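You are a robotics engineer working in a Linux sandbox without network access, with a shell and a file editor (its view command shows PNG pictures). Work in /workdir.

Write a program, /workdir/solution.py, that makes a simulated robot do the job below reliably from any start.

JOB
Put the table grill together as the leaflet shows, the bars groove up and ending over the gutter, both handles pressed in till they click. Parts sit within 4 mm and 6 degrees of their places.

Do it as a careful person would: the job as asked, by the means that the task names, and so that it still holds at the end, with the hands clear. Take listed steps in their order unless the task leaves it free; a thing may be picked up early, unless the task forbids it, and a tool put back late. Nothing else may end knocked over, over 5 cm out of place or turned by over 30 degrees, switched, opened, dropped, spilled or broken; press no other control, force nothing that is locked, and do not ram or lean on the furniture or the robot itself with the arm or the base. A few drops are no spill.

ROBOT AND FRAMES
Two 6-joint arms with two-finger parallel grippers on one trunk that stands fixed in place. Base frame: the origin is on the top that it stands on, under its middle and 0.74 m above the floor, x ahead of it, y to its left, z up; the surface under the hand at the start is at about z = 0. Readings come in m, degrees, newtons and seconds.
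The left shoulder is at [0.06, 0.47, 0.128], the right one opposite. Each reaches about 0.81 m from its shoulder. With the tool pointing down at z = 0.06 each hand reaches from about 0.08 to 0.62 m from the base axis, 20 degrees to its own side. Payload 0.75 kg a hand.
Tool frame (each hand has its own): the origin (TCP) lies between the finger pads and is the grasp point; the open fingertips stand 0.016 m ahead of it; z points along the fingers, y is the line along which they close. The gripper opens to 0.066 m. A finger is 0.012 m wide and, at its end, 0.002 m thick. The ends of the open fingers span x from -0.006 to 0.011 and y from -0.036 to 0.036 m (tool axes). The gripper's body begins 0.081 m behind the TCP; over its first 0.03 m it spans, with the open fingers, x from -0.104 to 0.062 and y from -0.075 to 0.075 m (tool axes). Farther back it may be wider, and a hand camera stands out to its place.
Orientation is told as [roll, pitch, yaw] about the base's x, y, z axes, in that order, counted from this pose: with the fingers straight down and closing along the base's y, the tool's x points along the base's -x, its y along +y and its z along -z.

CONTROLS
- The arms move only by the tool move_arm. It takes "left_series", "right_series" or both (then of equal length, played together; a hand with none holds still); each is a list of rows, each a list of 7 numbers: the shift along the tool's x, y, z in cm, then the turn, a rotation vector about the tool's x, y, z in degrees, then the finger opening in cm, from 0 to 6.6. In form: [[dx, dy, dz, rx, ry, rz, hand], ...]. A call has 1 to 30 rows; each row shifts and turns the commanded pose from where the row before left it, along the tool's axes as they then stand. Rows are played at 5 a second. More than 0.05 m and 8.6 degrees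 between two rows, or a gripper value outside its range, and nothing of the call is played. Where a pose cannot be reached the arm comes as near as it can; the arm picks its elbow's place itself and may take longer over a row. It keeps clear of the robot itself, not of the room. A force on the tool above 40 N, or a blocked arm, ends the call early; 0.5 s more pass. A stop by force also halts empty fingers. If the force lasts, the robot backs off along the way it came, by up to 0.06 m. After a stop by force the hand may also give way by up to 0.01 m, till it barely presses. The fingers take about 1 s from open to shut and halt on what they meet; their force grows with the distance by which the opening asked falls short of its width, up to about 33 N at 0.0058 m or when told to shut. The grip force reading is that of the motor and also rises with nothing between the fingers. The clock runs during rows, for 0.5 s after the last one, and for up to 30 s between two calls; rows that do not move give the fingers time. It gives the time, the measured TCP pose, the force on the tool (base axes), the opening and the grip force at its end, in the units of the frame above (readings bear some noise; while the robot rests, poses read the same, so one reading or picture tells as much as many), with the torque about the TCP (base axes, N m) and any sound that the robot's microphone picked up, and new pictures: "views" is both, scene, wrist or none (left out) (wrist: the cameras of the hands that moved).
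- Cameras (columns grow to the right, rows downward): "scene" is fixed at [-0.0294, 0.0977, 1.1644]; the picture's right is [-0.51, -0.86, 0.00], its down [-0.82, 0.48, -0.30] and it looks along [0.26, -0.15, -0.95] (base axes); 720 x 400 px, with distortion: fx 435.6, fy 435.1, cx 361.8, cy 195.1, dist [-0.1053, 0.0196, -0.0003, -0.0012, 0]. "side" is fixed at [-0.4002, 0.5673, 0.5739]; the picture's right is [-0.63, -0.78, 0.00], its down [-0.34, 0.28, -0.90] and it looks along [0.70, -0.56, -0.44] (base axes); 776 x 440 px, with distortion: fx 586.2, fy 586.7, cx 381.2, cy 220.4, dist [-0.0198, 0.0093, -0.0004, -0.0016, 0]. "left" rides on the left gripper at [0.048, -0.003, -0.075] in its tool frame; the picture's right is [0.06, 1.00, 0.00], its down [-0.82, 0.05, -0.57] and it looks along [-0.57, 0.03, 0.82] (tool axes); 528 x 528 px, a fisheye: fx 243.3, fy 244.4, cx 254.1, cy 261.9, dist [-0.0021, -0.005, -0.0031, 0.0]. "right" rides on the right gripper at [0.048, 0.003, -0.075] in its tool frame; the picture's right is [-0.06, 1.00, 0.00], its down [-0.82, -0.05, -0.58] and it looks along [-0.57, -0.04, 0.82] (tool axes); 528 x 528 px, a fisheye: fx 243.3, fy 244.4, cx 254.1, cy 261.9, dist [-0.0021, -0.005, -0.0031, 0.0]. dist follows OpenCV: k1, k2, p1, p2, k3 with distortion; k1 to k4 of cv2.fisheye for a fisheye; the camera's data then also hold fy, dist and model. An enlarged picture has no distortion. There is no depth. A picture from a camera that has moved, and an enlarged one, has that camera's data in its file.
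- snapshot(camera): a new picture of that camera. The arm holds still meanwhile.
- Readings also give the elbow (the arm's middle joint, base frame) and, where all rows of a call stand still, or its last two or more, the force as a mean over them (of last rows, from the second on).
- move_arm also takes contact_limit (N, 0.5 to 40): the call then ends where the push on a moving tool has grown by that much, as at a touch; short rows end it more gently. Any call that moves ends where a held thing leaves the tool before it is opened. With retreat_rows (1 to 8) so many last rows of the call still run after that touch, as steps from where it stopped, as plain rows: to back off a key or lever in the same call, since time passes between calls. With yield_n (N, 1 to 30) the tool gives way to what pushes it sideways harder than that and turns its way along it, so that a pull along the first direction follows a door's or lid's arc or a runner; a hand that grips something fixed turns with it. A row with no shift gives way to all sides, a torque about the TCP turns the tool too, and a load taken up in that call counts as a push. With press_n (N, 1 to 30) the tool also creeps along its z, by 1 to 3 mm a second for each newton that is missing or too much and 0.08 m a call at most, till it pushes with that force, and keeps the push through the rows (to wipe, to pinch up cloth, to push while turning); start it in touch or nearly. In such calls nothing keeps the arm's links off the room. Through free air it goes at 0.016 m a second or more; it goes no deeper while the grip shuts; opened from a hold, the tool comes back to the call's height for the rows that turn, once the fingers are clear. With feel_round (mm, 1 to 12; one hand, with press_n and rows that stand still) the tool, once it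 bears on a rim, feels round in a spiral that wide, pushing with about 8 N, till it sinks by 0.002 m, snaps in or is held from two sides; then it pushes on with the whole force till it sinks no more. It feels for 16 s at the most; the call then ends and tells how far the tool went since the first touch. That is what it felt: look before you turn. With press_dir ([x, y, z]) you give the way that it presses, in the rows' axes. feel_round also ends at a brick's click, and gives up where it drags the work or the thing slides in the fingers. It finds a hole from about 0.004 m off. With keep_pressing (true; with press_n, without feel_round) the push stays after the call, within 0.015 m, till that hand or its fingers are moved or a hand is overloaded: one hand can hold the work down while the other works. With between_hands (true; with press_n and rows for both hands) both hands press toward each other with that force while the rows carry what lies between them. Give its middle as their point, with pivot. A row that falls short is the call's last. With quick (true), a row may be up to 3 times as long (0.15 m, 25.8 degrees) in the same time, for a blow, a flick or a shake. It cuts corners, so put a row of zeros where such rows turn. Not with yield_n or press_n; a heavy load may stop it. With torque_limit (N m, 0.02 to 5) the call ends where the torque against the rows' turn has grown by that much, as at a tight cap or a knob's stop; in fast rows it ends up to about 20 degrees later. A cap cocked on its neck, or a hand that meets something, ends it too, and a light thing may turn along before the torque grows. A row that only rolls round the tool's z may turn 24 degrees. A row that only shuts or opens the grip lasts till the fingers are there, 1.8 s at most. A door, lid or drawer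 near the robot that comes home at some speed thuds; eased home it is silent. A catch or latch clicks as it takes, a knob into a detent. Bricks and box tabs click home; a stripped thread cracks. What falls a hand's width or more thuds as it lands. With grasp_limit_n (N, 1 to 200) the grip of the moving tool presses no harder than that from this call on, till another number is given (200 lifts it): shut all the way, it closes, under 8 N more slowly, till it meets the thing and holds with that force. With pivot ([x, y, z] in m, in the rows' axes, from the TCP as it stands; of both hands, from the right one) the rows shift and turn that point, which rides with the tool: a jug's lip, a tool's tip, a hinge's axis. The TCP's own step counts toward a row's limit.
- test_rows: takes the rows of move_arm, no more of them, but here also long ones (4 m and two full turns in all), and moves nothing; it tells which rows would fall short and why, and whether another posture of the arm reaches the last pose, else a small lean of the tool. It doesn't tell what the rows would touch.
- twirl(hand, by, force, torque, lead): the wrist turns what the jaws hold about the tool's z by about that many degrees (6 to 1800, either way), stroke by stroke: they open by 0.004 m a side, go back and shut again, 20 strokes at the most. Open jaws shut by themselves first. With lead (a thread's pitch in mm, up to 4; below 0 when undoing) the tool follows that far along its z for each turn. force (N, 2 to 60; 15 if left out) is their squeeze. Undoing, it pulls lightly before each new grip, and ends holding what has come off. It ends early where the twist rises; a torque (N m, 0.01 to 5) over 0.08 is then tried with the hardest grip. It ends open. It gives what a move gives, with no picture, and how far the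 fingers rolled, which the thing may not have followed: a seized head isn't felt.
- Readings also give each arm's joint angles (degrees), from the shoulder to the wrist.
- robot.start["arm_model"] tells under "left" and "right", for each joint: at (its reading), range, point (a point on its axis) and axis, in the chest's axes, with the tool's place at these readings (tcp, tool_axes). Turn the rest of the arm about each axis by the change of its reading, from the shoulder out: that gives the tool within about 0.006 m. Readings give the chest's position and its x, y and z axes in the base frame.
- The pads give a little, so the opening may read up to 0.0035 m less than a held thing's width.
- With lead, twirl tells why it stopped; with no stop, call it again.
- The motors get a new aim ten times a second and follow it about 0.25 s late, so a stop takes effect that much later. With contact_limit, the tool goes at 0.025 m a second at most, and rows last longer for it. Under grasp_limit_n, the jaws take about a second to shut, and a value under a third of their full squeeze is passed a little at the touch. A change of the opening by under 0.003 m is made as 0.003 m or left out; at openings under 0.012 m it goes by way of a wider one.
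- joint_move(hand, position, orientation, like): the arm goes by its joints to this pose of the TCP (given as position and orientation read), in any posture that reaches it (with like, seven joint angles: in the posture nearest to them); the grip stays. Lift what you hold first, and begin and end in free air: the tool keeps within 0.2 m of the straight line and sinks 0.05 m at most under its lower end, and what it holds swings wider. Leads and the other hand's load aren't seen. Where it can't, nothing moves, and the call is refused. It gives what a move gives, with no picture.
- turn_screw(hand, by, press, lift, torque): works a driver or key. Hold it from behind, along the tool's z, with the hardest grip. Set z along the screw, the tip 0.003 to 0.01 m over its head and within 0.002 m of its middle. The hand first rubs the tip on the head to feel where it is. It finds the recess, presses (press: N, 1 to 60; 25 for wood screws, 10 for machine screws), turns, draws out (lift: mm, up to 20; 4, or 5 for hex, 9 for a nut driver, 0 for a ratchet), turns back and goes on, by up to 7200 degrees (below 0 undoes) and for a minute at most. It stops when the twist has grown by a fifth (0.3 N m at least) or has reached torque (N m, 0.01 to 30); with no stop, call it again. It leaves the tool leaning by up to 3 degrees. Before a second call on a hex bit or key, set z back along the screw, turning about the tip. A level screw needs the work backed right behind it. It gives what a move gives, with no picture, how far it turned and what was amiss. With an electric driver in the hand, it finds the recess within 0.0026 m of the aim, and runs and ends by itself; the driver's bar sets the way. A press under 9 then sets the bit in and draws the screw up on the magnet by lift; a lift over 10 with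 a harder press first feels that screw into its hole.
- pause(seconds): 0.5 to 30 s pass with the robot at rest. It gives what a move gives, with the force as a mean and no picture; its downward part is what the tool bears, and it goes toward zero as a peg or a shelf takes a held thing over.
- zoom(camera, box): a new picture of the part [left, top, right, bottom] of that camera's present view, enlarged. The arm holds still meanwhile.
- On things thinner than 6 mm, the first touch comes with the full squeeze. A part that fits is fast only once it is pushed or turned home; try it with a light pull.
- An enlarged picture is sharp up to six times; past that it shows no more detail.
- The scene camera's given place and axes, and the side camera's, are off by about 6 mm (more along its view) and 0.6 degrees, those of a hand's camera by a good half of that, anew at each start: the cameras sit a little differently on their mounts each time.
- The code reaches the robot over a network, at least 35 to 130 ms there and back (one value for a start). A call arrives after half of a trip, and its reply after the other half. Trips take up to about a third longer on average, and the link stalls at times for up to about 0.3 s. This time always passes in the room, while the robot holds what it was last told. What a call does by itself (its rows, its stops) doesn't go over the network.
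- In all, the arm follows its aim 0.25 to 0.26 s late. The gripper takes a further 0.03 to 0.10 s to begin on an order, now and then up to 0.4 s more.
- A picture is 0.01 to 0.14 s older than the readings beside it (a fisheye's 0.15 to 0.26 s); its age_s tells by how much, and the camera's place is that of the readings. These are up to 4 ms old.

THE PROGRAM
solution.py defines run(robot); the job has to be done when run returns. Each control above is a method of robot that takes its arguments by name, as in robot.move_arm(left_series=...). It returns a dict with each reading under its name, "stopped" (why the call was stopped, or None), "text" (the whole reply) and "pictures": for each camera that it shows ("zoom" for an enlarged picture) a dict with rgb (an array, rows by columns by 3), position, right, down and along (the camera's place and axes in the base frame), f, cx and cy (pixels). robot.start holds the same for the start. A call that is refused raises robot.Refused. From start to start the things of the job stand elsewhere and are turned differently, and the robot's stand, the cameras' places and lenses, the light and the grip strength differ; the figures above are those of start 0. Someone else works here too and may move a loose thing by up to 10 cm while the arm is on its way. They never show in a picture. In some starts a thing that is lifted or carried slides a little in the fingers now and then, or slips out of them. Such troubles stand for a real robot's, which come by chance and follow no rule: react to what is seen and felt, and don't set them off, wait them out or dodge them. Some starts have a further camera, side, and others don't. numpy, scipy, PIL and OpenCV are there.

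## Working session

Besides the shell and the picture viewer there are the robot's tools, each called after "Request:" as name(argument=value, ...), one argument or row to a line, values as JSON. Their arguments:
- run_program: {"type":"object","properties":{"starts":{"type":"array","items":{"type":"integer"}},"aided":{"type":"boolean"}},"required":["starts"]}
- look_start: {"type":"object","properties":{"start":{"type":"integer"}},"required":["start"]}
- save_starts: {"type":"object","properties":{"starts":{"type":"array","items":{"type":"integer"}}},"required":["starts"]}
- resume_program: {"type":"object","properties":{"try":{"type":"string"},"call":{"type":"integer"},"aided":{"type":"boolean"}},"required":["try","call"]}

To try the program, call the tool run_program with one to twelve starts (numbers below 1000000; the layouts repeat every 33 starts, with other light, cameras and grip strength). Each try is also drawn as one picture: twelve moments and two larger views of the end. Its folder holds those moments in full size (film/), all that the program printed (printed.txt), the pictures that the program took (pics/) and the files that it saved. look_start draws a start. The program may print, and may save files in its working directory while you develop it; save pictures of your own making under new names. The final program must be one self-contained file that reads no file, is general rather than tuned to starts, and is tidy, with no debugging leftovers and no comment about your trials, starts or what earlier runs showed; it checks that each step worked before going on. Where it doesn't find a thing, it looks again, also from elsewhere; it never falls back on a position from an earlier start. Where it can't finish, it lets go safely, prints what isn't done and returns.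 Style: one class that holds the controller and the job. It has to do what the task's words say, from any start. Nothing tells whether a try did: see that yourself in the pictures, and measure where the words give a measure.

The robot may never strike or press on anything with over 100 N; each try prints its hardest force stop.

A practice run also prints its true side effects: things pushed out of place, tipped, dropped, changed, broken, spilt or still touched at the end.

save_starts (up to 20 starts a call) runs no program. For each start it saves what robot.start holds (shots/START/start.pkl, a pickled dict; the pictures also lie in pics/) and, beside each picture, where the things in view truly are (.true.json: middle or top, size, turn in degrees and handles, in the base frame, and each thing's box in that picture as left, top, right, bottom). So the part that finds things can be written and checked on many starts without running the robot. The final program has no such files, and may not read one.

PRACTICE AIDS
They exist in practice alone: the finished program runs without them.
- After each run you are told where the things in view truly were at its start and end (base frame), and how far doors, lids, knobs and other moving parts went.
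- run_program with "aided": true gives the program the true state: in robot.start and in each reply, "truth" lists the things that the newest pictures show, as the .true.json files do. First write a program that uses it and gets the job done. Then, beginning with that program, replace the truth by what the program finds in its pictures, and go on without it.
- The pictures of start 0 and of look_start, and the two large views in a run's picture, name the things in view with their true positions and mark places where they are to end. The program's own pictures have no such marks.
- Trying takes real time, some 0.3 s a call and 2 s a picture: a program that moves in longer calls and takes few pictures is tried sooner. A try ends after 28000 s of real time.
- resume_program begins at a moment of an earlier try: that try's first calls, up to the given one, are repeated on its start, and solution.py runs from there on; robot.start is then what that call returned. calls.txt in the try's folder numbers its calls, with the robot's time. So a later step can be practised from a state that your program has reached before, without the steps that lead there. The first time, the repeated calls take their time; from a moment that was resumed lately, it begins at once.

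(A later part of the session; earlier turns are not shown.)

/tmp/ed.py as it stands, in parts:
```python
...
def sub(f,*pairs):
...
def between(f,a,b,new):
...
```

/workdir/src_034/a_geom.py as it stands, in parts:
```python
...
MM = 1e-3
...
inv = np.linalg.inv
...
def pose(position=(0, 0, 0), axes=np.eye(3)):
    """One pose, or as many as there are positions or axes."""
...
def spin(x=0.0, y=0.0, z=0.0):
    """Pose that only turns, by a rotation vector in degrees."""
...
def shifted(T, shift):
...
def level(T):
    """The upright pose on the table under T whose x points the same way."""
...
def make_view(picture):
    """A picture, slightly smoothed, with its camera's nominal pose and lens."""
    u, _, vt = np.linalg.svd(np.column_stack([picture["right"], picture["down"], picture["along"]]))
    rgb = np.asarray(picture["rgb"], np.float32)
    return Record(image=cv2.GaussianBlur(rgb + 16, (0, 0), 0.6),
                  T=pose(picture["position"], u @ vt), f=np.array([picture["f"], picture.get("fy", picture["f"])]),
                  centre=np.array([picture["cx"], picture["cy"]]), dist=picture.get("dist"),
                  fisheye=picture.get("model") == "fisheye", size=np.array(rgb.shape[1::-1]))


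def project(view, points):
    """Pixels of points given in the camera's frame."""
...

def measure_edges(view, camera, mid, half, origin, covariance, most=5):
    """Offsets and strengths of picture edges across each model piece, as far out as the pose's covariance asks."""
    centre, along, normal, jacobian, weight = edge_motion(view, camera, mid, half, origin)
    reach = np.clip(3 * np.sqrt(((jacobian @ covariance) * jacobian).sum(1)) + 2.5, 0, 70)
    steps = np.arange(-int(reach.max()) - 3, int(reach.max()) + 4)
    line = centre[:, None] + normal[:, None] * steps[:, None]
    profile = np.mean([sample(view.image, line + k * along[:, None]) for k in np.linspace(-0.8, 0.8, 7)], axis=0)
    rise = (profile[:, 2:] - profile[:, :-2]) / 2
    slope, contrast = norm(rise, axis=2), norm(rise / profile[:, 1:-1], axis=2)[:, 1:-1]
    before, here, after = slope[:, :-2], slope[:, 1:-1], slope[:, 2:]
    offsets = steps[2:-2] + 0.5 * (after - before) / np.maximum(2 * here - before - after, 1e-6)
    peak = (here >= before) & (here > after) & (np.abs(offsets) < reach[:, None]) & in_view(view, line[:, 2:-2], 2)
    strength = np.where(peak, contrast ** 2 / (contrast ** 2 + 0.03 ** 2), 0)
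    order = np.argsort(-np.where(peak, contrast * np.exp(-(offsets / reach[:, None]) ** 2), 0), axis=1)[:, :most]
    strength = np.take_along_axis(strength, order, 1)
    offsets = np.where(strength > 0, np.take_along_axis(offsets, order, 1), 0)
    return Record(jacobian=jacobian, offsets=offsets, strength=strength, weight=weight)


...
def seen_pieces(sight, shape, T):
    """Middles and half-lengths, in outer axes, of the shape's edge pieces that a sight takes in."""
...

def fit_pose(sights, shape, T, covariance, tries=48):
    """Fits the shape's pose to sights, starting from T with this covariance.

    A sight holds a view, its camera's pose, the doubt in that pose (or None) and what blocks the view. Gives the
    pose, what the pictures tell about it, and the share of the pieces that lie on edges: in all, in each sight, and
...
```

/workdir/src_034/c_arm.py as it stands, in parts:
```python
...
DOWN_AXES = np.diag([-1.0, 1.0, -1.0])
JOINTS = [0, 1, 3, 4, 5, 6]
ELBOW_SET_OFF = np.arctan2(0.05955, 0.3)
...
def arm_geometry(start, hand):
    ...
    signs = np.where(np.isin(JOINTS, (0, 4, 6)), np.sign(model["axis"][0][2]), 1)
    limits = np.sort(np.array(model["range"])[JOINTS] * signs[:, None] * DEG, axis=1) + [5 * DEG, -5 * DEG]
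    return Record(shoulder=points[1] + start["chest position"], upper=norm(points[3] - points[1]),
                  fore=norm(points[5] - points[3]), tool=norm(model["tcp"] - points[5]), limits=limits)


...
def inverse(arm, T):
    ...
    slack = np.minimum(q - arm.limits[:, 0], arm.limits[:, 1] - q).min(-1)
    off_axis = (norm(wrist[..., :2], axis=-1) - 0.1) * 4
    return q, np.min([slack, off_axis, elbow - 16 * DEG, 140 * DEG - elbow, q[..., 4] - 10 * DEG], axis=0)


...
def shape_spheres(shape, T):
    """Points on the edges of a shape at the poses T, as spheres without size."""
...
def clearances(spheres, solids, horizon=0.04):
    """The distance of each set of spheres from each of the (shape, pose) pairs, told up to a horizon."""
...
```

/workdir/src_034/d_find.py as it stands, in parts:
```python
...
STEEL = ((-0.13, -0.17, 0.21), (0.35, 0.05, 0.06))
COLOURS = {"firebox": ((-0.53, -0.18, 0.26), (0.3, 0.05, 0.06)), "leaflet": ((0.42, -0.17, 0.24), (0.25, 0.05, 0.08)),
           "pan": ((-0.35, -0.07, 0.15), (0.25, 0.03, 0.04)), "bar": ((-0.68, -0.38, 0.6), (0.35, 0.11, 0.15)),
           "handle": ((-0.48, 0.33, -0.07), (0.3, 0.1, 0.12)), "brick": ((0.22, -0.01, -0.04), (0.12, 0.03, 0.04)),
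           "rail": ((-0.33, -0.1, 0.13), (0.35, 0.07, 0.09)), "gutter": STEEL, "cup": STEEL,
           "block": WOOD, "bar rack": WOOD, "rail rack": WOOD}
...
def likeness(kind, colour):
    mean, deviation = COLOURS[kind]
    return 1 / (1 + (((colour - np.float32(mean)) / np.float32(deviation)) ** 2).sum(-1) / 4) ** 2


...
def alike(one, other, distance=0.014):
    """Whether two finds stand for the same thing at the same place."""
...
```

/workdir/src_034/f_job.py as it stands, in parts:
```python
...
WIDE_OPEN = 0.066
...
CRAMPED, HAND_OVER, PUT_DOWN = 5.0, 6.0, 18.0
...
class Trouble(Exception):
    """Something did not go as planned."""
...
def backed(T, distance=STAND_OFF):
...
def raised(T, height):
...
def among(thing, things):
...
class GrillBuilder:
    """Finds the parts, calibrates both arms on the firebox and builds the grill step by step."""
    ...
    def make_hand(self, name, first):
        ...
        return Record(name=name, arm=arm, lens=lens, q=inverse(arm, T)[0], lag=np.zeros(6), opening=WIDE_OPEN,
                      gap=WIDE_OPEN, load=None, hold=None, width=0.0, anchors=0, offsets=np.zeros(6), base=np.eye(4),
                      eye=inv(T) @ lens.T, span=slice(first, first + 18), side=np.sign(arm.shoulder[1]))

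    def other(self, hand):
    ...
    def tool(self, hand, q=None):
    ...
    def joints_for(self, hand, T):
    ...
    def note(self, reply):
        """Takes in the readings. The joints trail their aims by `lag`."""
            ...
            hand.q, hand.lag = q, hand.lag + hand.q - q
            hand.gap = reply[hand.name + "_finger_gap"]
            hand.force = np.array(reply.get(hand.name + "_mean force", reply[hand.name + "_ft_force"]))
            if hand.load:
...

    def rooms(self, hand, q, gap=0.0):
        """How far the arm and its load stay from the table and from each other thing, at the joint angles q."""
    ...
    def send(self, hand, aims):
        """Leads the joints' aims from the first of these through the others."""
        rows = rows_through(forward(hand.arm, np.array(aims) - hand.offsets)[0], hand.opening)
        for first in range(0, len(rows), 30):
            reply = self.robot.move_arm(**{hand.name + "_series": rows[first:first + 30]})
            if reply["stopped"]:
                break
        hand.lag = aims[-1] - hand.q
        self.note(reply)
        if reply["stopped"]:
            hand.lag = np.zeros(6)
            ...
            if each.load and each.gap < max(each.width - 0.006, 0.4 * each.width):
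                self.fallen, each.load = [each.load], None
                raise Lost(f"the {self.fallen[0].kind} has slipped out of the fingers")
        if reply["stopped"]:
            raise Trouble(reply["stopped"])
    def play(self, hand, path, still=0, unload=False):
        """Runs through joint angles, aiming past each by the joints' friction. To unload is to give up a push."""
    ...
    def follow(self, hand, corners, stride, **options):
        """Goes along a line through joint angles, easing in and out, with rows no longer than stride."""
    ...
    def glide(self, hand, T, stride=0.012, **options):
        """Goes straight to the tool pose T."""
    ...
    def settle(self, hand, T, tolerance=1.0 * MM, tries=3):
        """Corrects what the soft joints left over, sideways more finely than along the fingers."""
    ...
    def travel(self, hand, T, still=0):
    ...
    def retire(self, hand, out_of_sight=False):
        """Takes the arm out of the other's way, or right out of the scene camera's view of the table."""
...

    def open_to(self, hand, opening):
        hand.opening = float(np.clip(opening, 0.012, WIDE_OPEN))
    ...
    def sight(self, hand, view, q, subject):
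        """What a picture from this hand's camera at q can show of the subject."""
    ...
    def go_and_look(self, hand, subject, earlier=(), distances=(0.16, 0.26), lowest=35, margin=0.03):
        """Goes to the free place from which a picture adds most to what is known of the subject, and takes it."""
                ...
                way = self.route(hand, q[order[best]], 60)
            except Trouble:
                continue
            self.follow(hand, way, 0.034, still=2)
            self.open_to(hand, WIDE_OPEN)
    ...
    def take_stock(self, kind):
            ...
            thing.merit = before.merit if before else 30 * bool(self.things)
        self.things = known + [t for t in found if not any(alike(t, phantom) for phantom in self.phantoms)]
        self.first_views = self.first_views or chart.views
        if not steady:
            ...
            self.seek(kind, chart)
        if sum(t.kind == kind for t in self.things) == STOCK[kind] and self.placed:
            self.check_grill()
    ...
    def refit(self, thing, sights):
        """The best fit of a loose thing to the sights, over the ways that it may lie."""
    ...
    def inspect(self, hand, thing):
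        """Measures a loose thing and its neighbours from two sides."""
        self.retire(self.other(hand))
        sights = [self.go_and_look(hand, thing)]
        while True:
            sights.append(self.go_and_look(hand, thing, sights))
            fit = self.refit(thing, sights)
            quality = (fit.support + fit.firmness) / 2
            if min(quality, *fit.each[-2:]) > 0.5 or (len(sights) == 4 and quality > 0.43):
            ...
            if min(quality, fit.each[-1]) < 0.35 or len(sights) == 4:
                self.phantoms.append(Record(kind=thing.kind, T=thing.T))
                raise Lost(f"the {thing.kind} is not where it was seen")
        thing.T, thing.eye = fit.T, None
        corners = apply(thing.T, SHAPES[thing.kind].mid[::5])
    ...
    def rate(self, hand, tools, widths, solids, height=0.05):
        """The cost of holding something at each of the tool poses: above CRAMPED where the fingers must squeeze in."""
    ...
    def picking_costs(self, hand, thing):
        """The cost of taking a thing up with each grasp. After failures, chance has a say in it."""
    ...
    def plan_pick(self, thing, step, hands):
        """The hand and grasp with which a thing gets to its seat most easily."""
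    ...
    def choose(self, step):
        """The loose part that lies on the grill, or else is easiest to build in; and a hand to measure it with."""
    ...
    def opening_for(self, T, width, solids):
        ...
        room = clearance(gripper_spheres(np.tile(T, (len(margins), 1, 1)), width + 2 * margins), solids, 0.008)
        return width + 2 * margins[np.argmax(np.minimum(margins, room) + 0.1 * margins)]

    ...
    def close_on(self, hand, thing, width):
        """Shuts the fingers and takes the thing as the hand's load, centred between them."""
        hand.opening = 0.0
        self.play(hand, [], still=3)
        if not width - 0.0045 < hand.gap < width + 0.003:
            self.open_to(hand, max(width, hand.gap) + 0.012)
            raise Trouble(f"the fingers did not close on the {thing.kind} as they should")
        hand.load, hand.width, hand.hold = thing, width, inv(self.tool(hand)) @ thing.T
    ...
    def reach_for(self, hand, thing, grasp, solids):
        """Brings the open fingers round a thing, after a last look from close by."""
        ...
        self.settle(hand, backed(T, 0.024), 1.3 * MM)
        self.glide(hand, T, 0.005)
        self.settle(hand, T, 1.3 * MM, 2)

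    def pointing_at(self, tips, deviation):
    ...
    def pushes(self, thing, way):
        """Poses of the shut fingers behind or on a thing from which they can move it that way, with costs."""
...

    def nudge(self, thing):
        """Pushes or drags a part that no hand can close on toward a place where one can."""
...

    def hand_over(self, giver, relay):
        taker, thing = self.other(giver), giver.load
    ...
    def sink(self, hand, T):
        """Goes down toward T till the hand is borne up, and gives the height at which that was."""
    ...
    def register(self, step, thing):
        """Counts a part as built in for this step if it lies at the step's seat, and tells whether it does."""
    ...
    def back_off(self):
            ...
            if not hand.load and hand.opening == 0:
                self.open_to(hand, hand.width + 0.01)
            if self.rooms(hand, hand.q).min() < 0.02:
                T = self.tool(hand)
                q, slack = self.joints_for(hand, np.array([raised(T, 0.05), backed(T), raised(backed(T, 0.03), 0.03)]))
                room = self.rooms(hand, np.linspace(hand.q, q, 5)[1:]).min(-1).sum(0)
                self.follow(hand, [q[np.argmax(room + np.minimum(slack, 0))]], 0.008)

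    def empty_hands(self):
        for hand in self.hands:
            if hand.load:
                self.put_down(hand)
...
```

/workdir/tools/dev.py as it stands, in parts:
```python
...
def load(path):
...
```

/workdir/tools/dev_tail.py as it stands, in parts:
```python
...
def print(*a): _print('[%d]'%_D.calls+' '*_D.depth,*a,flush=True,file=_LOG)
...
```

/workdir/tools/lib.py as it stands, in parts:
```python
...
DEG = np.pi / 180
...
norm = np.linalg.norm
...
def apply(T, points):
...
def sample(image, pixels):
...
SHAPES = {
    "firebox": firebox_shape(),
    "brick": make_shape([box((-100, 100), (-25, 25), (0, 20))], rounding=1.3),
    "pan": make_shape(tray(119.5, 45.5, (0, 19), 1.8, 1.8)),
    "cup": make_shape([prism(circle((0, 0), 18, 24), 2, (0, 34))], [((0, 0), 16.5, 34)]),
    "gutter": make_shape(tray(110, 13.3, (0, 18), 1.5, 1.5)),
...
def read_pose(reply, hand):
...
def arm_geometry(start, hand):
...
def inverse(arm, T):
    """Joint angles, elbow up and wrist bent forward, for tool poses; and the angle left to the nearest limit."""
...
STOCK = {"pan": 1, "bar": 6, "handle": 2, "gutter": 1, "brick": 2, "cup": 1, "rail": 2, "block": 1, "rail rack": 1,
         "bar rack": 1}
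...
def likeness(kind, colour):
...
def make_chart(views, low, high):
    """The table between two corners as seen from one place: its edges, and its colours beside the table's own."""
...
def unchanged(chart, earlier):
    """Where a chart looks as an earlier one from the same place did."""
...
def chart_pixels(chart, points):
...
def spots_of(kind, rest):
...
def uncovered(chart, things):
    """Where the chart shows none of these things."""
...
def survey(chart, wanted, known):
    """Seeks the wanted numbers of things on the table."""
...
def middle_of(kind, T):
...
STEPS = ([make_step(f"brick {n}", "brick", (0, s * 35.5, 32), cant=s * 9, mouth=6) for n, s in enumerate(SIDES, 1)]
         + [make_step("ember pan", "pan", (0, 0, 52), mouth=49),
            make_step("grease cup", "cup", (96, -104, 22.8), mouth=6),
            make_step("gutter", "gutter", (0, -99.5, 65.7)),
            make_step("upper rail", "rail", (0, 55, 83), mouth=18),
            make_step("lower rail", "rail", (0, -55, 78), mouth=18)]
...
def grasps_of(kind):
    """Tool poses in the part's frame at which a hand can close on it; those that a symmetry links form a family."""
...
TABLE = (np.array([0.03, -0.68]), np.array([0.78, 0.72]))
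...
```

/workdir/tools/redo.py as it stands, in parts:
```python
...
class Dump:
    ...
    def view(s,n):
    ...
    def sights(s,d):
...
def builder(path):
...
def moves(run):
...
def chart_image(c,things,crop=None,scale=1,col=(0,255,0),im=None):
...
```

```bash
cd /workdir && cat > /tmp/d2.py <<'E'
import sys;sys.path.insert(0,'/workdir/tools')
from redo import *
D=Dump('034_start2');print(D.start['arm_model']['right']['range'])
arm=arm_geometry(D.start,'right')
M=moves('034_start2')
for k,(kw,r,_) in M.items():
    if 'right_series' in kw and (97<k<153):
        q,s=inverse(arm,read_pose(r,'right'))
        print(k,len(kw['right_series']),r['right_joint angles'],(q/DEG).round().tolist(),'%.0f'%(s/DEG))
import glob
for run in sorted(glob.glob('runs/03[024]_start*')):
    try: M=moves(run[5:])
    except Exception: continue
    e=np.array([[r[h+'_joint angles'][3] for h in('left','right')] for kw,r,_ in M.values()])
    print(run[5:],e.min(0),(e<20).sum(0),(e<11).sum(0),end=' | ')
E
OMP_NUM_THREADS=1 python3 /tmp/d2.py
```

```text
[[-175.0, 175.0], [-104.0, 70.0], [0.0, 0.0], [2.0, 178.0], [-175.0, 175.0], [-105.0, 126.0], [-175.0, 175.0]]
98 3 [45.5, 19.9, 0.0, 105.2, 7.2, 63.1, 39.2] [46.0, 20.0, 105.0, 7.0, 63.0, 39.0] 45
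99 10 [45.5, 15.4, 0.0, 102.4, 6.6, 71.3, 40.7] [46.0, 15.0, 102.0, 7.0, 71.0, 41.0] 49
100 23 [58.6, 23.2, 0.0, 69.6, -3.6, 90.8, -35.2] [59.0, 23.0, 70.0, -4.0, 91.0, -35.0] 30
101 23 [71.8, 45.9, 0.0, 34.5, -13.4, 104.9, -114.3] [72.0, 46.0, 35.0, -13.0, 105.0, -114.0] 7
106 10 [72.5, 51.1, 0.0, 14.7, -15.0, 119.7, -117.5] [73.0, 51.0, 15.0, -15.0, 119.0, -117.0] -12
108 23 [53.5, 57.7, 0.0, 2.4, 51.6, 106.8, -52.2] [53.0, 49.0, 20.0, 50.0, 101.0, -59.0] -7
109 24 [29.7, 66.9, 0.0, 2.5, 80.5, 84.8, 15.0] [30.0, 58.0, 20.0, 81.0, 83.0, 6.0] -7
122 3 [29.7, 67.4, 0.0, 2.0, 80.7, 84.7, 15.2] [30.0, 58.0, 21.0, 82.0, 83.0, 6.0] -6
123 10 [25.5, 67.3, 0.0, 2.1, 82.4, 88.7, 15.2] [26.0, 58.0, 21.0, 83.0, 87.0, 6.0] -6
124 19 [23.2, 64.4, 0.0, 2.2, 76.9, 91.8, 16.5] [23.0, 55.0, 21.0, 77.0, 90.0, 7.0] -6
127 11 [25.2, 64.3, 0.0, 1.9, 75.8, 95.3, 14.4] [25.0, 55.0, 21.0, 75.0, 93.0, 5.0] -7
128 2 [25.2, 64.1, 0.0, 3.6, 75.4, 95.3, 13.3] [25.0, 56.0, 19.0, 75.0, 93.0, 6.0] -8
148 17 [28.4, 58.3, 0.0, 2.8, 71.9, 99.8, 18.5] [28.0, 50.0, 20.0, 71.0, 97.0, 10.0] -7
149 24 [28.4, 58.1, 0.0, 2.9, 71.3, 100.2, 18.7] [28.0, 50.0, 20.0, 70.0, 97.0, 10.0] -7
151 23 [30.2, 56.8, 0.0, 3.4, 68.0, 101.5, 15.8] [30.0, 49.0, 20.0, 67.0, 98.0, 8.0] -8
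030_start13 [29.8 43.4] [0 0] [0 0] | 030_start15 [25.8 38.1] [0 0] [0 0] | 030_start2 [30.2 31.6] [0 0] [0 0] | 030_start3 [40.9 23.4] [0 0] [0 0] | 030_start5 [29.2 29.9] [0 0] [0 0] | 030_start7 [35.5 27.2] [0 0] [0 0] | 032_start1 [30.6 17.2] [0 2] [0 0] | 032_start12 [34.5 31.2] [0 0] [0 0] | 032_start2 [42.5 26.8] [0 0] [0 0] | 032_start4 [34.9 33.6] [0 0] [0 0] | 032_start8 [34.8 34.8] [0 0] [0 0] | 032_start9 [25.8 13.3] [0 2] [0 0] | 034_start0 [33.4 37.6] [0 0] [0 0] | 034_start10 [39.1 30.5] [0 0] [0 0] | 034_start11 [28.5 34.5] [0 0] [0 0] | 034_start14 [30.7 30.4] [0 0] [0 0] | 034_start16 [28.4 31.2] [0 0] [0 0] | 034_start17 [27.8 25.9] [0 0] [0 0] | 034_start19 [31.3 32.4] [0 0] [0 0] | 034_start2 [33.4  1.9] [  0 238] [  0 236] | 034_start3 [42.  26.4] [0 0] [0 0] | 034_start6 [30.1 27.3] [0 0] [0 0] | 
```

```bash
cd /workdir
cat > /tmp/d3.py <<'E'
import sys;sys.path.insert(0,'/workdir/tools')
from redo import *
run='034_start2';D=Dump(run);C=[c for c in pickle.load(open(f'/workdir/runs/{run}/charts.pkl','rb')) if len(c['views'])>1]
print([c['call'] for c in C])
c=C[1]
views=[Record(**vars(D.view(n))|{'T':T}) for n,T in c['views']]
ch=make_chart(views,*TABLE)
b=builder('runs/034_start2/state_0145.pkl')
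crop=((.44,.39),.15)
ims=[chart_image(ch,t,crop,2) for t in([],[t for t in b.things if t.kind=='rail'])]
cv2.imwrite('/tmp/fr1.png',np.hstack([i[::-1,::-1] for i in ims])[...,::-1])
import glob
for run in sorted(glob.glob('runs/03[024]_start*')):
    try: M=moves(run[5:])
    except Exception: continue
    e=np.array([[r[h+'_joint angles'][5] for h in('left','right')] for kw,r,_ in M.values()]);print(e.min(),end=' ')
E
OMP_NUM_THREADS=1 python3 /tmp/d3.py; awk -F'[][]' '$2>=653 && $2<=712' runs/034_start2/dev.txt | cut -c1-200
```

```text
[12, 173, 349, 432, 550, 674, 731, 821, 1038, 1157, 1220, 1675, 1738, 1824]
14.4 17.4 19.1 14.7 15.8 15.8 14.1 17.2 22.3 22.2 23.1 21.0 16.2 13.7 21.9 20.2 15.9 18.1 18.9 16.6 14.6 23.0 [653]    fit seen_at_seat/rail n=2 sup 0.88/0.89/0.84 firm 0.78 cnt 172 d [ 1.  -0.8  0.1] [ 0.1 -0.1 -0. ] truth-fit [-1.3  2.5 -0.1]  others 
[653]  verify upper rail rail off seat [-1.   0.9  0.1] [-0.1  0.1 -0. ]
[653] build_in upper rail saved t=1203 real 1392
[653] pick lower rail
[653]  TROUBLE no rail is to be seen  ['pick', 'choose']
[653] lower rail: no rail is to be seen
[653] take_stock 
[674]  check_grill 
[681] take_stock  han:0.54 han:0.53! rai:0.45! bar:0.39 n=20 saved t=1279 real 1469
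[681] pick lower rail
[686]    fit refit/rail n=2 sup 0.86/0.91/0.80 firm 0.84 cnt 161 d [  7.1   7.5 -12.8] [ 6.1 -0.4  0.1] truth-fit [-2.2  2.4 -0.1]  others [0.86, 0.86, 0.86, 0.86, 0.86, 0.84]
[686]  plan_pick rail lower rail left cost 29.8 at [ 0. 14. 15.] z [ 0. -1.  0.]
[690]    fit reach_for/rail n=1 sup 0.89/0.87 firm 0.83 cnt 71 d [-0.2 -0.1 -0.1] [-0.1  0.1 -0.1] truth-fit [-2.   2.5 -0. ]  others 
[695]    TEXT ['stopped in row 1 (left hand): the force on the tool passed its limit at 44 N (the readings are from after the stop); the commanded pose is now the measured one']
[695]  TROUBLE stopped in row 1 (left hand): the force on the tool passed its limit at 44 N (the readings are from after the stop); the commanded pose is now the measured one  ['close_on', 'open_to', 
[695] lower rail: stopped in row 1 (left hand): the force on the tool passed its limit at 44 N (the readings are from after the stop); the commanded pose is now the measured one
[696] pick lower rail
[702]    fit refit/rail n=2 sup 0.77/0.74/0.79 firm 0.75 cnt 128 d [  0.3  -0.4 -12.5] [-5.8 -1.3  0.8] truth-fit [-1.9  2.1 -0.1]  others [0.77, 0.77, 0.77, 0.77, 0.54, 0.53]
[702]  plan_pick rail lower rail left cost inf at [-76.  -0.   5.] z [0. 0. 1.]
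[702]  nudge rail
[709]   sink left 0.5
[711]  TROUBLE the rail had to be pushed free  ['pick']
[711] lower rail: the rail had to be pushed free
[712] take_stock 
```

View /tmp/fr1.png

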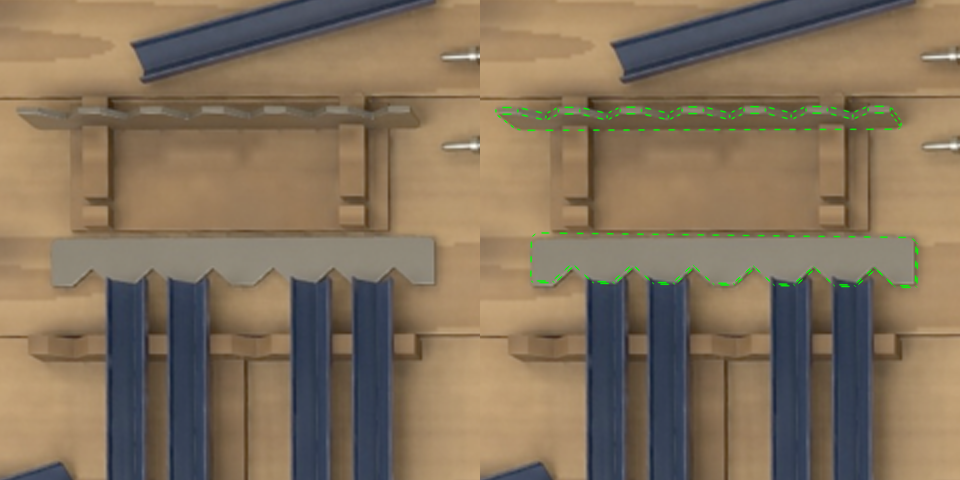

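```bash
cd /workdir && cat > /tmp/d4.py <<'E'
import sys;sys.path.insert(0,'/workdir/tools')
from redo import *
import lib
run='034_start2';M=moves(run)
for k in range(690,697):
    if k in M: kw,r,_=M[k];print(k,len(kw['left_series']),np.sum(kw['left_series'],0).round(1),np.array(r['left_position'])*1000,r['left_orientation'],r['left_ft_force'],r['left_finger_gap'])
D=Dump(run);C=[c for c in pickle.load(open(f'/workdir/runs/{run}/charts.pkl','rb')) if len(c['views'])>1]
_j=lib.judge
def judge2(chart,guess,things,cov):
    f=_j(chart,guess,things,cov);m=middle_of(guess.kind,f.T)
    if guess.kind=='rail' and norm(m[:2]-[.42,.395])<.03:
        sp=chart_pixels(chart,apply(f.T,spots_of('rail',guess.rest)))[None];col=sample(chart.colour,sp)[0]
        print('   rest',guess.rest,m*1000,'g %.2f score %.2f like %.2f vac %.2f'%(guess.score,f.score,likeness('rail',col).mean(),sample(chart.vacant,sp).mean()),np.median(col,0).round(2).tolist())
    return f
lib.judge=judge2
for c in C[1:4]+C[6:7]:
    views=[Record(**vars(D.view(n))|{'T':T}) for n,T in c['views']]
    first=[Record(**vars(D.view(n))|{'T':T}) for (n,_),(_,T) in zip(C[0]['views'],c['views'])]
    ch=make_chart(views,*TABLE);ch.vacant=unchanged(ch,make_chart(first,*TABLE))*uncovered(ch,[Record(kind=k,T=T) for k,T in c['things']])
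    known=[Record(kind=k,T=T) for k,T in c['placed']+[x for x in c['things'] if x[0] in('leaflet','firebox')]]
    print(c['call']);f=survey(ch,{e:n-sum(t.kind==e for t in known) for e,n in STOCK.items()},known)
    print([(t.kind,(middle_of(t.kind,t.T)*1000).round().tolist(),round(t.score,2)) for t in f if t.kind=='rail'])
E
OMP_NUM_THREADS=1 python3 /tmp/d4.py | sed 's/np.float64//g'
```

```text
690 6 [-0.3 -0.1  4.   1.3 -0.1  0.5 27.6] [427.1 392.3  38.5] [-0.4, 3.0, -92.1] [0.7, 0.7, 1.5] 0.0458
691 8 [-0.4 -0.1  2.3 -0.2  0.2  0.3 36.8] [427.5 392.8  20.9] [0.0, 3.1, -92.2] [-5.8, 1.8, 16.0] 0.0448
692 1 [-0.2 -0.1  0.5  0.3 -0.3  0.5  4.6] [427.7 392.7  20.7] [0.2, 3.2, -92.2] [-8.4, 3.5, 21.6] 0.0443
693 1 [-0.1 -0.1  0.5  0.4 -0.1  0.1  4.6] [428.  392.7  20.5] [0.4, 3.1, -92.2] [-13.6, 5.0, 32.6] 0.0436
694 3 [0. 0. 0. 0. 0. 0. 0.] [438.9 391.7  20. ] [2.4, 2.5, -92.8] [4.4, 1.3, 16.5] 0.0
695 2 [0.  0.  0.  0.  0.  0.  8.4] [423.3 391.7  19.6] [-1.0, 2.9, -92.4] [-4.1, 0.6, 3.8] 0.0408
696 11 [ 0.4  0.2 -6.5 -0.8  0.2 -0.6 46.2] [423.9 392.   77.6] [-1.0, 3.2, -92.3] [-0.7, 0.3, -1.0] 0.0418
173
   rest 1 [426.6 386.6   0.1] g 0.91 score 0.57 like 0.41 vac 0.00 [-0.029999999329447746, -0.17000000178813934, 0.20999999344348907]
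   rest 0 [435.8 391.8  14.9] g 0.66 score 0.32 like 0.52 vac 0.21 [-0.2800000011920929, -0.03999999910593033, 0.05999999865889549]
   rest 0 [436.1 370.4  14.7] g 0.68 score 0.36 like 0.56 vac 0.12 [-0.25999999046325684, -0.05000000074505806, 0.07999999821186066]
   rest 0 [435.9 408.1  15. ] g 0.65 score 0.34 like 0.54 vac 0.25 [-0.30000001192092896, -0.05000000074505806, 0.07000000029802322]
[('rail', [510.0, 396.0, 15.0], (0.81)), ('rail', [427.0, 387.0, 0.0], (0.57))]
349
[('rail', [510.0, 396.0, 15.0], (0.8))]
432
[('rail', [510.0, 396.0, 15.0], (0.8))]
731
[]
```

```bash
cd /workdir && cat > /tmp/e4.py <<'E'
import sys;sys.path.insert(0,'/workdir/tools')
from ed import *
F='src/f_job.py';D='src/d_find.py';A='src/a_geom.py';C='src/c_arm.py'
# --- posture
sub(C,'''axis=1) + [5 * DEG, -5 * DEG]
''','''axis=1) + [5 * DEG, -5 * DEG]
    limits[2], limits[4, 0] = ELBOW_SET_OFF + np.array([16, 140]) * DEG, 10 * DEG
''','limits=limits)','limits=limits,\n                  signs=signs)',
'''    off_axis = (norm(wrist[..., :2], axis=-1) - 0.1) * 4
    return q, np.min([slack, off_axis, elbow - 16 * DEG, 140 * DEG - elbow, q[..., 4] - 10 * DEG], axis=0)
''','''    return q, np.minimum(slack, (norm(wrist[..., :2], axis=-1) - 0.1) * 4)
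''')
sub(F,'''        """Leads the joints' aims from the first of these through the others."""
''','''        """Leads the joints' aims from the first of these through the others, never near a straight elbow or wrist."""
        aims = [aims[0], *np.clip(aims[1:], *(hand.arm.limits + [-5 * DEG, 5 * DEG]).T)]
''','''            hand.gap = reply[hand.name + "_finger_gap"]
''','''            hand.gap, angles = reply[hand.name + "_finger_gap"], np.array(reply[hand.name + "_joint angles"])[JOINTS]
            hand.inverted = angles[2] * DEG < ELBOW_SET_OFF or angles[4] < 0
''','''gap=WIDE_OPEN, load=None,''','''gap=WIDE_OPEN, inverted=False, load=None,''',
'''    def open_to(self, hand, opening):''','''    def unbend(self, hand):
        """Brings an arm whose elbow or wrist has gone over to the other side back into the usual posture."""
        T = pose([0.33, 0.4 * hand.side, 0.33], DOWN_AXES)
        like = np.insert(inverse(hand.arm, T)[0] * hand.arm.signs / DEG, 2, 0)
        self.note(self.robot.joint_move(hand=hand.name, position=T[:3, 3].tolist(), orientation=[0, 0, 0], like=like.tolist()))
        hand.lag = np.zeros(6)

    def open_to(self, hand, opening):''',
'''                self.open_to(hand, hand.width + 0.01)
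            if self.rooms(hand, hand.q).min() < 0.02:
                T = self.tool(hand)
                q, slack = self.joints_for(hand, np.array([raised(T, 0.05), backed(T), raised(backed(T, 0.03), 0.03)]))
                room = self.rooms(hand, np.linspace(hand.q, q, 5)[1:]).min(-1).sum(0)
                self.follow(hand, [q[np.argmax(room + np.minimum(slack, 0))]], 0.008)
''','''                self.open_to(hand, hand.width + 0.01)
            if self.rooms(hand, hand.q).min() < 0.02:
                T = self.tool(hand)
                q, slack = self.joints_for(hand, np.array([raised(T, 0.05), backed(T), raised(backed(T, 0.03), 0.03)]))
                q = np.vstack([q[slack > -2 * DEG], hand.q - [0, 0.1, 0, 0, 0, 0]])
                room = self.rooms(hand, np.linspace(hand.q, q, 5)[1:]).min(-1).sum(0)
                self.follow(hand, [q[room.argmax()]], 0.008)
            if hand.inverted:
                self.unbend(hand)
''','''        if reply["stopped"]:
            raise Trouble(reply["stopped"])
''','''        if reply["stopped"] or hand.inverted > was_inverted:
            raise Trouble(reply["stopped"] or "the arm has changed its posture")
''','''        hand.lag = aims[-1] - hand.q
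        self.note(reply)
''','''        hand.lag, was_inverted = aims[-1] - hand.q, hand.inverted
        self.note(reply)
''')
# --- colours
sub(D,'''    mean, deviation = COLOURS[kind]
    return 1 / (1 + (((colour - np.float32(mean)) / np.float32(deviation)) ** 2).sum(-1) / 4) ** 2
''','''    looks = np.float32([COLOURS[kind], STEEL] if kind == "rail" else [COLOURS[kind]])
    return 1 / (1 + np.min([(((colour - mean) / deviation) ** 2).sum(-1) for mean, deviation in looks], axis=0) / 4) ** 2
''')
# --- familiar edges
sub(A,'''fisheye=picture.get("model") == "fisheye", size=np.array(rgb.shape[1::-1]))''','''fisheye=picture.get("model") == "fisheye", size=np.array(rgb.shape[1::-1]), explained=None)''',
'''    order = np.argsort(-np.where(peak''','''    if view.explained is not None:
        strength *= 1 - 0.7 * ((sample(view.explained, line[:, 2:-2]) * doubled(along)[:, None]).sum(-1) > 0.9)
    order = np.argsort(-np.where(peak''',
'''def measure_edges(''','''def doubled(runs):
    """Unit vectors at twice the angles of lines in a picture: the same whichever way along a line one goes."""
    angles = 2 * np.arctan2(runs[:, 1], runs[:, 0])
    return np.column_stack([np.cos(angles), np.sin(angles)])


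def measure_edges(''',
'''def fit_pose(''','''def explain(sight, solids):
    """Marks the edges of known (shape, pose) pairs in a sight's picture, so that they tell little for other things."""
    marks = sight.view.explained = np.zeros((*sight.view.size[::-1], 2), np.float32)
    for shape, T in solids:
        mid, half = seen_pieces(sight, shape, T)
        a, b = (project(sight.view, apply(inv(sight.camera), mid + s * half)) for s in (-1, 1))
        for line, mark in zip(np.rint(np.stack([a, b], 1)).astype(np.int32), doubled(b - a)):
            cv2.polylines(marks, [line], False, mark.tolist(), 4)


def fit_pose(''')
sub(F,'''        sights = [self.go_and_look(hand, thing)]
        while True:
            sights.append(self.go_and_look(hand, thing, sights))
            fit = self.refit(thing, sights)
''','''        sights, grill = [], [(SHAPES[t.kind], t.T) for t in (self.firebox, *self.placed.values())]
        while True:
            sights.append(self.go_and_look(hand, thing, sights))
            explain(sights[-1], grill)
            if len(sights) < 2:
                continue
            fit = self.refit(thing, sights)
''','''                self.phantoms.append(Record(kind=thing.kind, T=thing.T))
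''','''                self.phantoms.append(Record(kind=thing.kind, T=thing.T))
                self.forget(thing)
''','''                except Trouble:
                    self.things = [t for t in self.things if t is not thing]
''','''                except Trouble:
                    self.forget(thing)
''','''    def rooms(self, hand''','''    def forget(self, thing):
        self.things = [t for t in self.things if t is not thing]

    def rooms(self, hand''',
'''                self.fallen, each.load = [each.load], None
''','''                self.fallen, each.load = [each.load], None
                self.forget(self.fallen[0])
''','''        self.things = known + [t for t in found if not any(alike(t, phantom) for phantom in self.phantoms)]
''','''        found = [t for t in found if not any(alike(t, phantom) for phantom in self.phantoms)]
        short = [each for each, count in STOCK.items()
                 if sum(t.kind == each for t in known + [t for t in found if t.score > 0.6]) < count]
        missed = [t for t in self.things if t.kind in short and not among(t, known) and not any(alike(t, f, 0.03) for f in found)]
        self.things = known + found + missed
''','''        if sum(t.kind == kind for t in self.things) == STOCK[kind] and self.placed:''','''        if sum(t.kind == kind for t in self.things) >= STOCK[kind] and self.placed:''',
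# --- fingers
'''np.minimum(margins, room) + 0.1 * margins)]''','''np.minimum(margins, room) + 0.1 * np.sign(room.max()) * margins)]''',
'''        hand.opening = 0.0
        self.play(hand, [], still=3)
        if not width - 0.0045 < hand.gap < width + 0.003:
            self.open_to(hand, max(width, hand.gap) + 0.012)
''','''        before, hand.opening = hand.opening, 0.0
        self.play(hand, [], still=3)
        if not width - 0.0045 < hand.gap < width + 0.003:
            self.open_to(hand, max(before, hand.gap + 0.01))
''','''        self.glide(hand, T, 0.005)
        self.settle(hand, T, 1.3 * MM, 2)
''','''        free = hand.force
        self.glide(hand, T, 0.005)
        for _ in range(2):
            if (T - self.tool(hand))[:3, 3] @ T[:3, 2] > 0.003 and (free - hand.force) @ T[:3, 2] > 14:
                self.glide(hand, backed(T), 0.008, unload=True)
                raise Trouble("the fingers land on something")
            self.settle(hand, T, 1.3 * MM, 1)
''')
between(F,'    def nudge(self','    def hand_over(self','''    def plan_push(self, thing):
        """The hand, its pose and the way for a push that gives the fingers most room round a part."""
        shape, solids, start, ways = SHAPES[thing.kind], self.solids(thing), thing.T, []
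        given = np.minimum(clearances(shape_spheres(shape, start), solids), 0.001) - 0.002
        for angle, length in itertools.product(range(0, 360, 30), (0.012, 0.025, 0.05, 0.08)):
            way = length * (level(start) @ spin(z=angle))[:3, 0]
            path = np.array([shifted(start, way * u) for u in (0.3, 0.6, 1)])
            if (clearances(shape_spheres(shape, path), solids) > given).all():
                thing.T = path[-1]
                ways.append((min(min(self.picking_costs(hand, thing).min() for hand in self.hands), 40 - 100 * length), way))
                thing.T = start
        plans = [Record(cost=np.inf)]
        for cost, way in sorted(ways, key=lambda pair: pair[0])[:12]:
            tools, costs = self.pushes(thing, way)
            for hand in self.hands if len(tools) else ():
                total = cost + costs + sum(self.rate(hand, pose(way * u) @ tools, np.full(len(tools), -0.006), solids)
                                           for u in (0, 0.6, 1.2)) / 2
                plans.append(Record(cost=total.min(), hand=hand, T=tools[total.argmin()], way=way))
        return min(plans, key=lambda plan: plan.cost)

    def nudge(self, thing, push):
        """Pushes or drags a part along with the shut fingertips."""
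        hand, T, way = push.hand, push.T, push.way
        self.retire(self.other(hand))
        hand.opening = 0.0
        self.travel(hand, backed(T), still=2)
        self.glide(hand, backed(T, 0.012))
        self.settle(hand, backed(T, 0.012))
        self.sink(hand, T)
        thing.T, thing.merit, self.fallen = shifted(thing.T, way), 30, [thing]
        self.glide(hand, shifted(T, way * (1 + 0.009 / norm(way))), 0.004)
        self.glide(hand, backed(self.tool(hand)), 0.008, unload=True)

    def pick(self, step):
        """Takes up a part for this step, and gives the hand that holds it; none if the part is at a seat already."""
        thing, hand = self.choose(step)
        self.inspect(hand, thing)
        if any(self.register(each, thing) for each in STEPS if each.kind == step.kind and each.name not in self.placed):
            return None
        thing.merit -= 5
        plan = self.plan_pick(thing, step, self.hands)
        if plan.hand is not hand and np.isfinite(plan.cost):
            hand = plan.hand
            self.inspect(hand, thing)
            plan = self.plan_pick(thing, step, [hand])
        grasps = grasps_of(thing.kind)
        tight = self.rate(hand, thing.T @ grasps.T[[plan.grasp]], grasps.width[[plan.grasp]], self.solids(thing))[0]
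        on_table = middle_of(thing.kind, thing.T)[2] < 0.025
        if not np.isfinite(plan.cost) or (tight > CRAMPED and self.failures % 3 != 1 and (on_table or self.failures % 3)):
            push = self.plan_push(thing)
            if push.cost < (tight + 10 if np.isfinite(plan.cost) else np.inf):
                self.nudge(thing, push)
                raise Trouble(f"the {thing.kind} had to be pushed free")
        if not np.isfinite(plan.cost):
            raise Trouble(f"no hand gets at the {thing.kind}")
        self.reach_for(hand, thing, plan.grasp, self.solids(thing))
        self.close_on(hand, thing, grasps.width[plan.grasp])
        self.glide(hand, raised(self.tool(hand), 0.05), 0.008)
        return hand

''')
E
python3 /tmp/e4.py && python3 tools/build.py && cat > /tmp/c4.py <<'E'
import sys,time;sys.path.insert(0,'/workdir/tools')
from redo import *
KIND={'fire brick':'brick','ember pan':'pan','grease cup':'cup','grease gutter':'gutter','notched rail':'rail','grooved grill bar':'bar','wooden grill handle':'handle'}
def one(job):
    run,lo,hi=job
    D=Dump(run);out=[];seen=set()
    for d in D.fits:
        kind=d['kind']
        if d['who']=='refit' and lo<d['call']<hi and d['call'] not in seen:
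            seen.add(d['call']);bl=[x for x in d['sights'][0][3] if x[0] in SHAPES];fb=[T for k,T in bl if k=='firebox']
            if not fb or norm((fb[0]-d['T'])[:2,3])>.14 or len(out)>=7: continue
            b=GrillBuilder.__new__(GrillBuilder);b.failures=1
            t=Record(kind=kind,T=d['T'],merit=30,eye=np.array([-.03,.1,1.16]));b.things=[Record(kind=k,T=T) for k,T in bl]+[t]
            S=D.sights(d);o='%s %d %s n=%d'%(run[4:],d['call'],kind,len(S))
            for e in(0,1):
                for s in S:
                    s.view.explained=None
                    if e: explain(s,[(SHAPES[k],T) for k,T in bl if norm((fb[0]-T)[:2,3])<.15 and (T[2,3]>.02 or k=='firebox')])
                f=b.refit(t,S)
                tr=min([np.array(x['centre'])-middle_of(kind,f.T) for x in d['truth'] if KIND.get(x['name'])==kind] or [np.ones(3)],key=norm)
                o+=' | %.2f %.2f %.2f err %.0f'%(f.support,f.firmness,f.each[-2:].min(),norm(tr)*1000)
            out.append(o)
    return '\n'.join(out)
from multiprocessing import Pool
with Pool(2) as p:
    for o in p.imap(one,[('032_start12',466,620),('034_start2',712,900),('034_start2',940,1300),('034_start2',1640,1900),('032_start2',173,260),('032_start9',384,415),('032_start8',180,200)]): print(o,flush=True)
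E
time OMP_NUM_THREADS=1 python3 /tmp/c4.py
```

```text
start12 482 rail n=2 | 0.62 0.48 0.56 err 13 | 0.45 0.28 0.28 err 9
start12 484 rail n=3 | 0.58 0.47 0.38 err 23 | 0.37 0.36 0.33 err 19
start12 489 rail n=2 | 0.66 0.39 0.56 err 20 | 0.39 0.36 0.35 err 26
start12 491 rail n=3 | 0.55 0.37 0.54 err 25 | 0.36 0.34 0.37 err 21
start12 493 rail n=4 | 0.47 0.31 0.37 err 27 | 0.34 0.32 0.33 err 20
start12 528 rail n=2 | 0.67 0.59 0.65 err 28 | 0.80 0.73 0.75 err 4
start12 532 rail n=2 | 0.56 0.52 0.56 err 6 | 0.76 0.69 0.67 err 4
start2 737 rail n=2 | 0.57 0.48 0.56 err 104 | 0.39 0.36 0.34 err 128
start2 750 rail n=2 | 0.71 0.67 0.61 err 115 | 0.39 0.36 0.38 err 136
start2 763 rail n=2 | 0.72 0.46 0.61 err 129 | 0.66 0.50 0.65 err 137
start2 777 rail n=2 | 0.73 0.68 0.66 err 135 | 0.64 0.62 0.58 err 106
start2 783 rail n=2 | 0.70 0.61 0.60 err 103 | 0.67 0.50 0.59 err 105
start2 833 rail n=2 | 0.71 0.56 0.63 err 36 | 0.57 0.39 0.56 err 79
start2 835 rail n=3 | 0.68 0.57 0.57 err 36 | 0.45 0.41 0.43 err 56
start2 954 bar n=2 | 0.76 0.71 0.75 err 3 | 0.76 0.70 0.75 err 3
start2 990 bar n=2 | 0.77 0.77 0.73 err 3 | 0.77 0.77 0.73 err 3
start2 1044 bar n=2 | 0.69 0.67 0.68 err 3 | 0.59 0.51 0.53 err 16
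start2 1059 bar n=2 | 0.76 0.73 0.70 err 3 | 0.71 0.69 0.66 err 3
start2 1094 bar n=2 | 0.67 0.68 0.57 err 6 | 0.76 0.75 0.70 err 4
start2 1112 bar n=2 | 0.77 0.75 0.75 err 3 | 0.75 0.71 0.74 err 3
start2 1164 bar n=2 | 0.72 0.71 0.70 err 3 | 0.65 0.65 0.56 err 3
start2 1682 bar n=2 | 0.69 0.64 0.59 err 4 | 0.64 0.40 0.55 err 8
start2 1702 rail n=2 | 0.85 0.79 0.82 err 3 | 0.77 0.74 0.75 err 3
start2 1707 rail n=2 | 0.83 0.82 0.71 err 3 | 0.77 0.74 0.66 err 3
start2 1744 rail n=2 | 0.82 0.77 0.78 err 3 | 0.79 0.75 0.75 err 3
start2 1748 rail n=2 | 0.78 0.72 0.77 err 3 | 0.72 0.68 0.70 err 3
start2 1753 rail n=2 | 0.83 0.77 0.73 err 3 | 0.77 0.68 0.65 err 3
start2 1830 rail n=2 | 0.90 0.66 0.86 err 111 | 0.49 0.43 0.47 err 124
start2 179 pan n=2 | 0.76 0.71 0.75 err 2 | 0.69 0.66 0.69 err 2
start9 391 pan n=2 | 0.81 0.79 0.78 err 3 | 0.73 0.68 0.70 err 3
start8 187 brick n=2 | 0.73 0.72 0.62 err 5 | 0.74 0.73 0.65 err 5
start8 191 brick n=2 | 0.74 0.55 0.70 err 5 | 0.74 0.55 0.69 err 5
real	1m14.558s
user	2m26.504s
sys	0m0.547s
```

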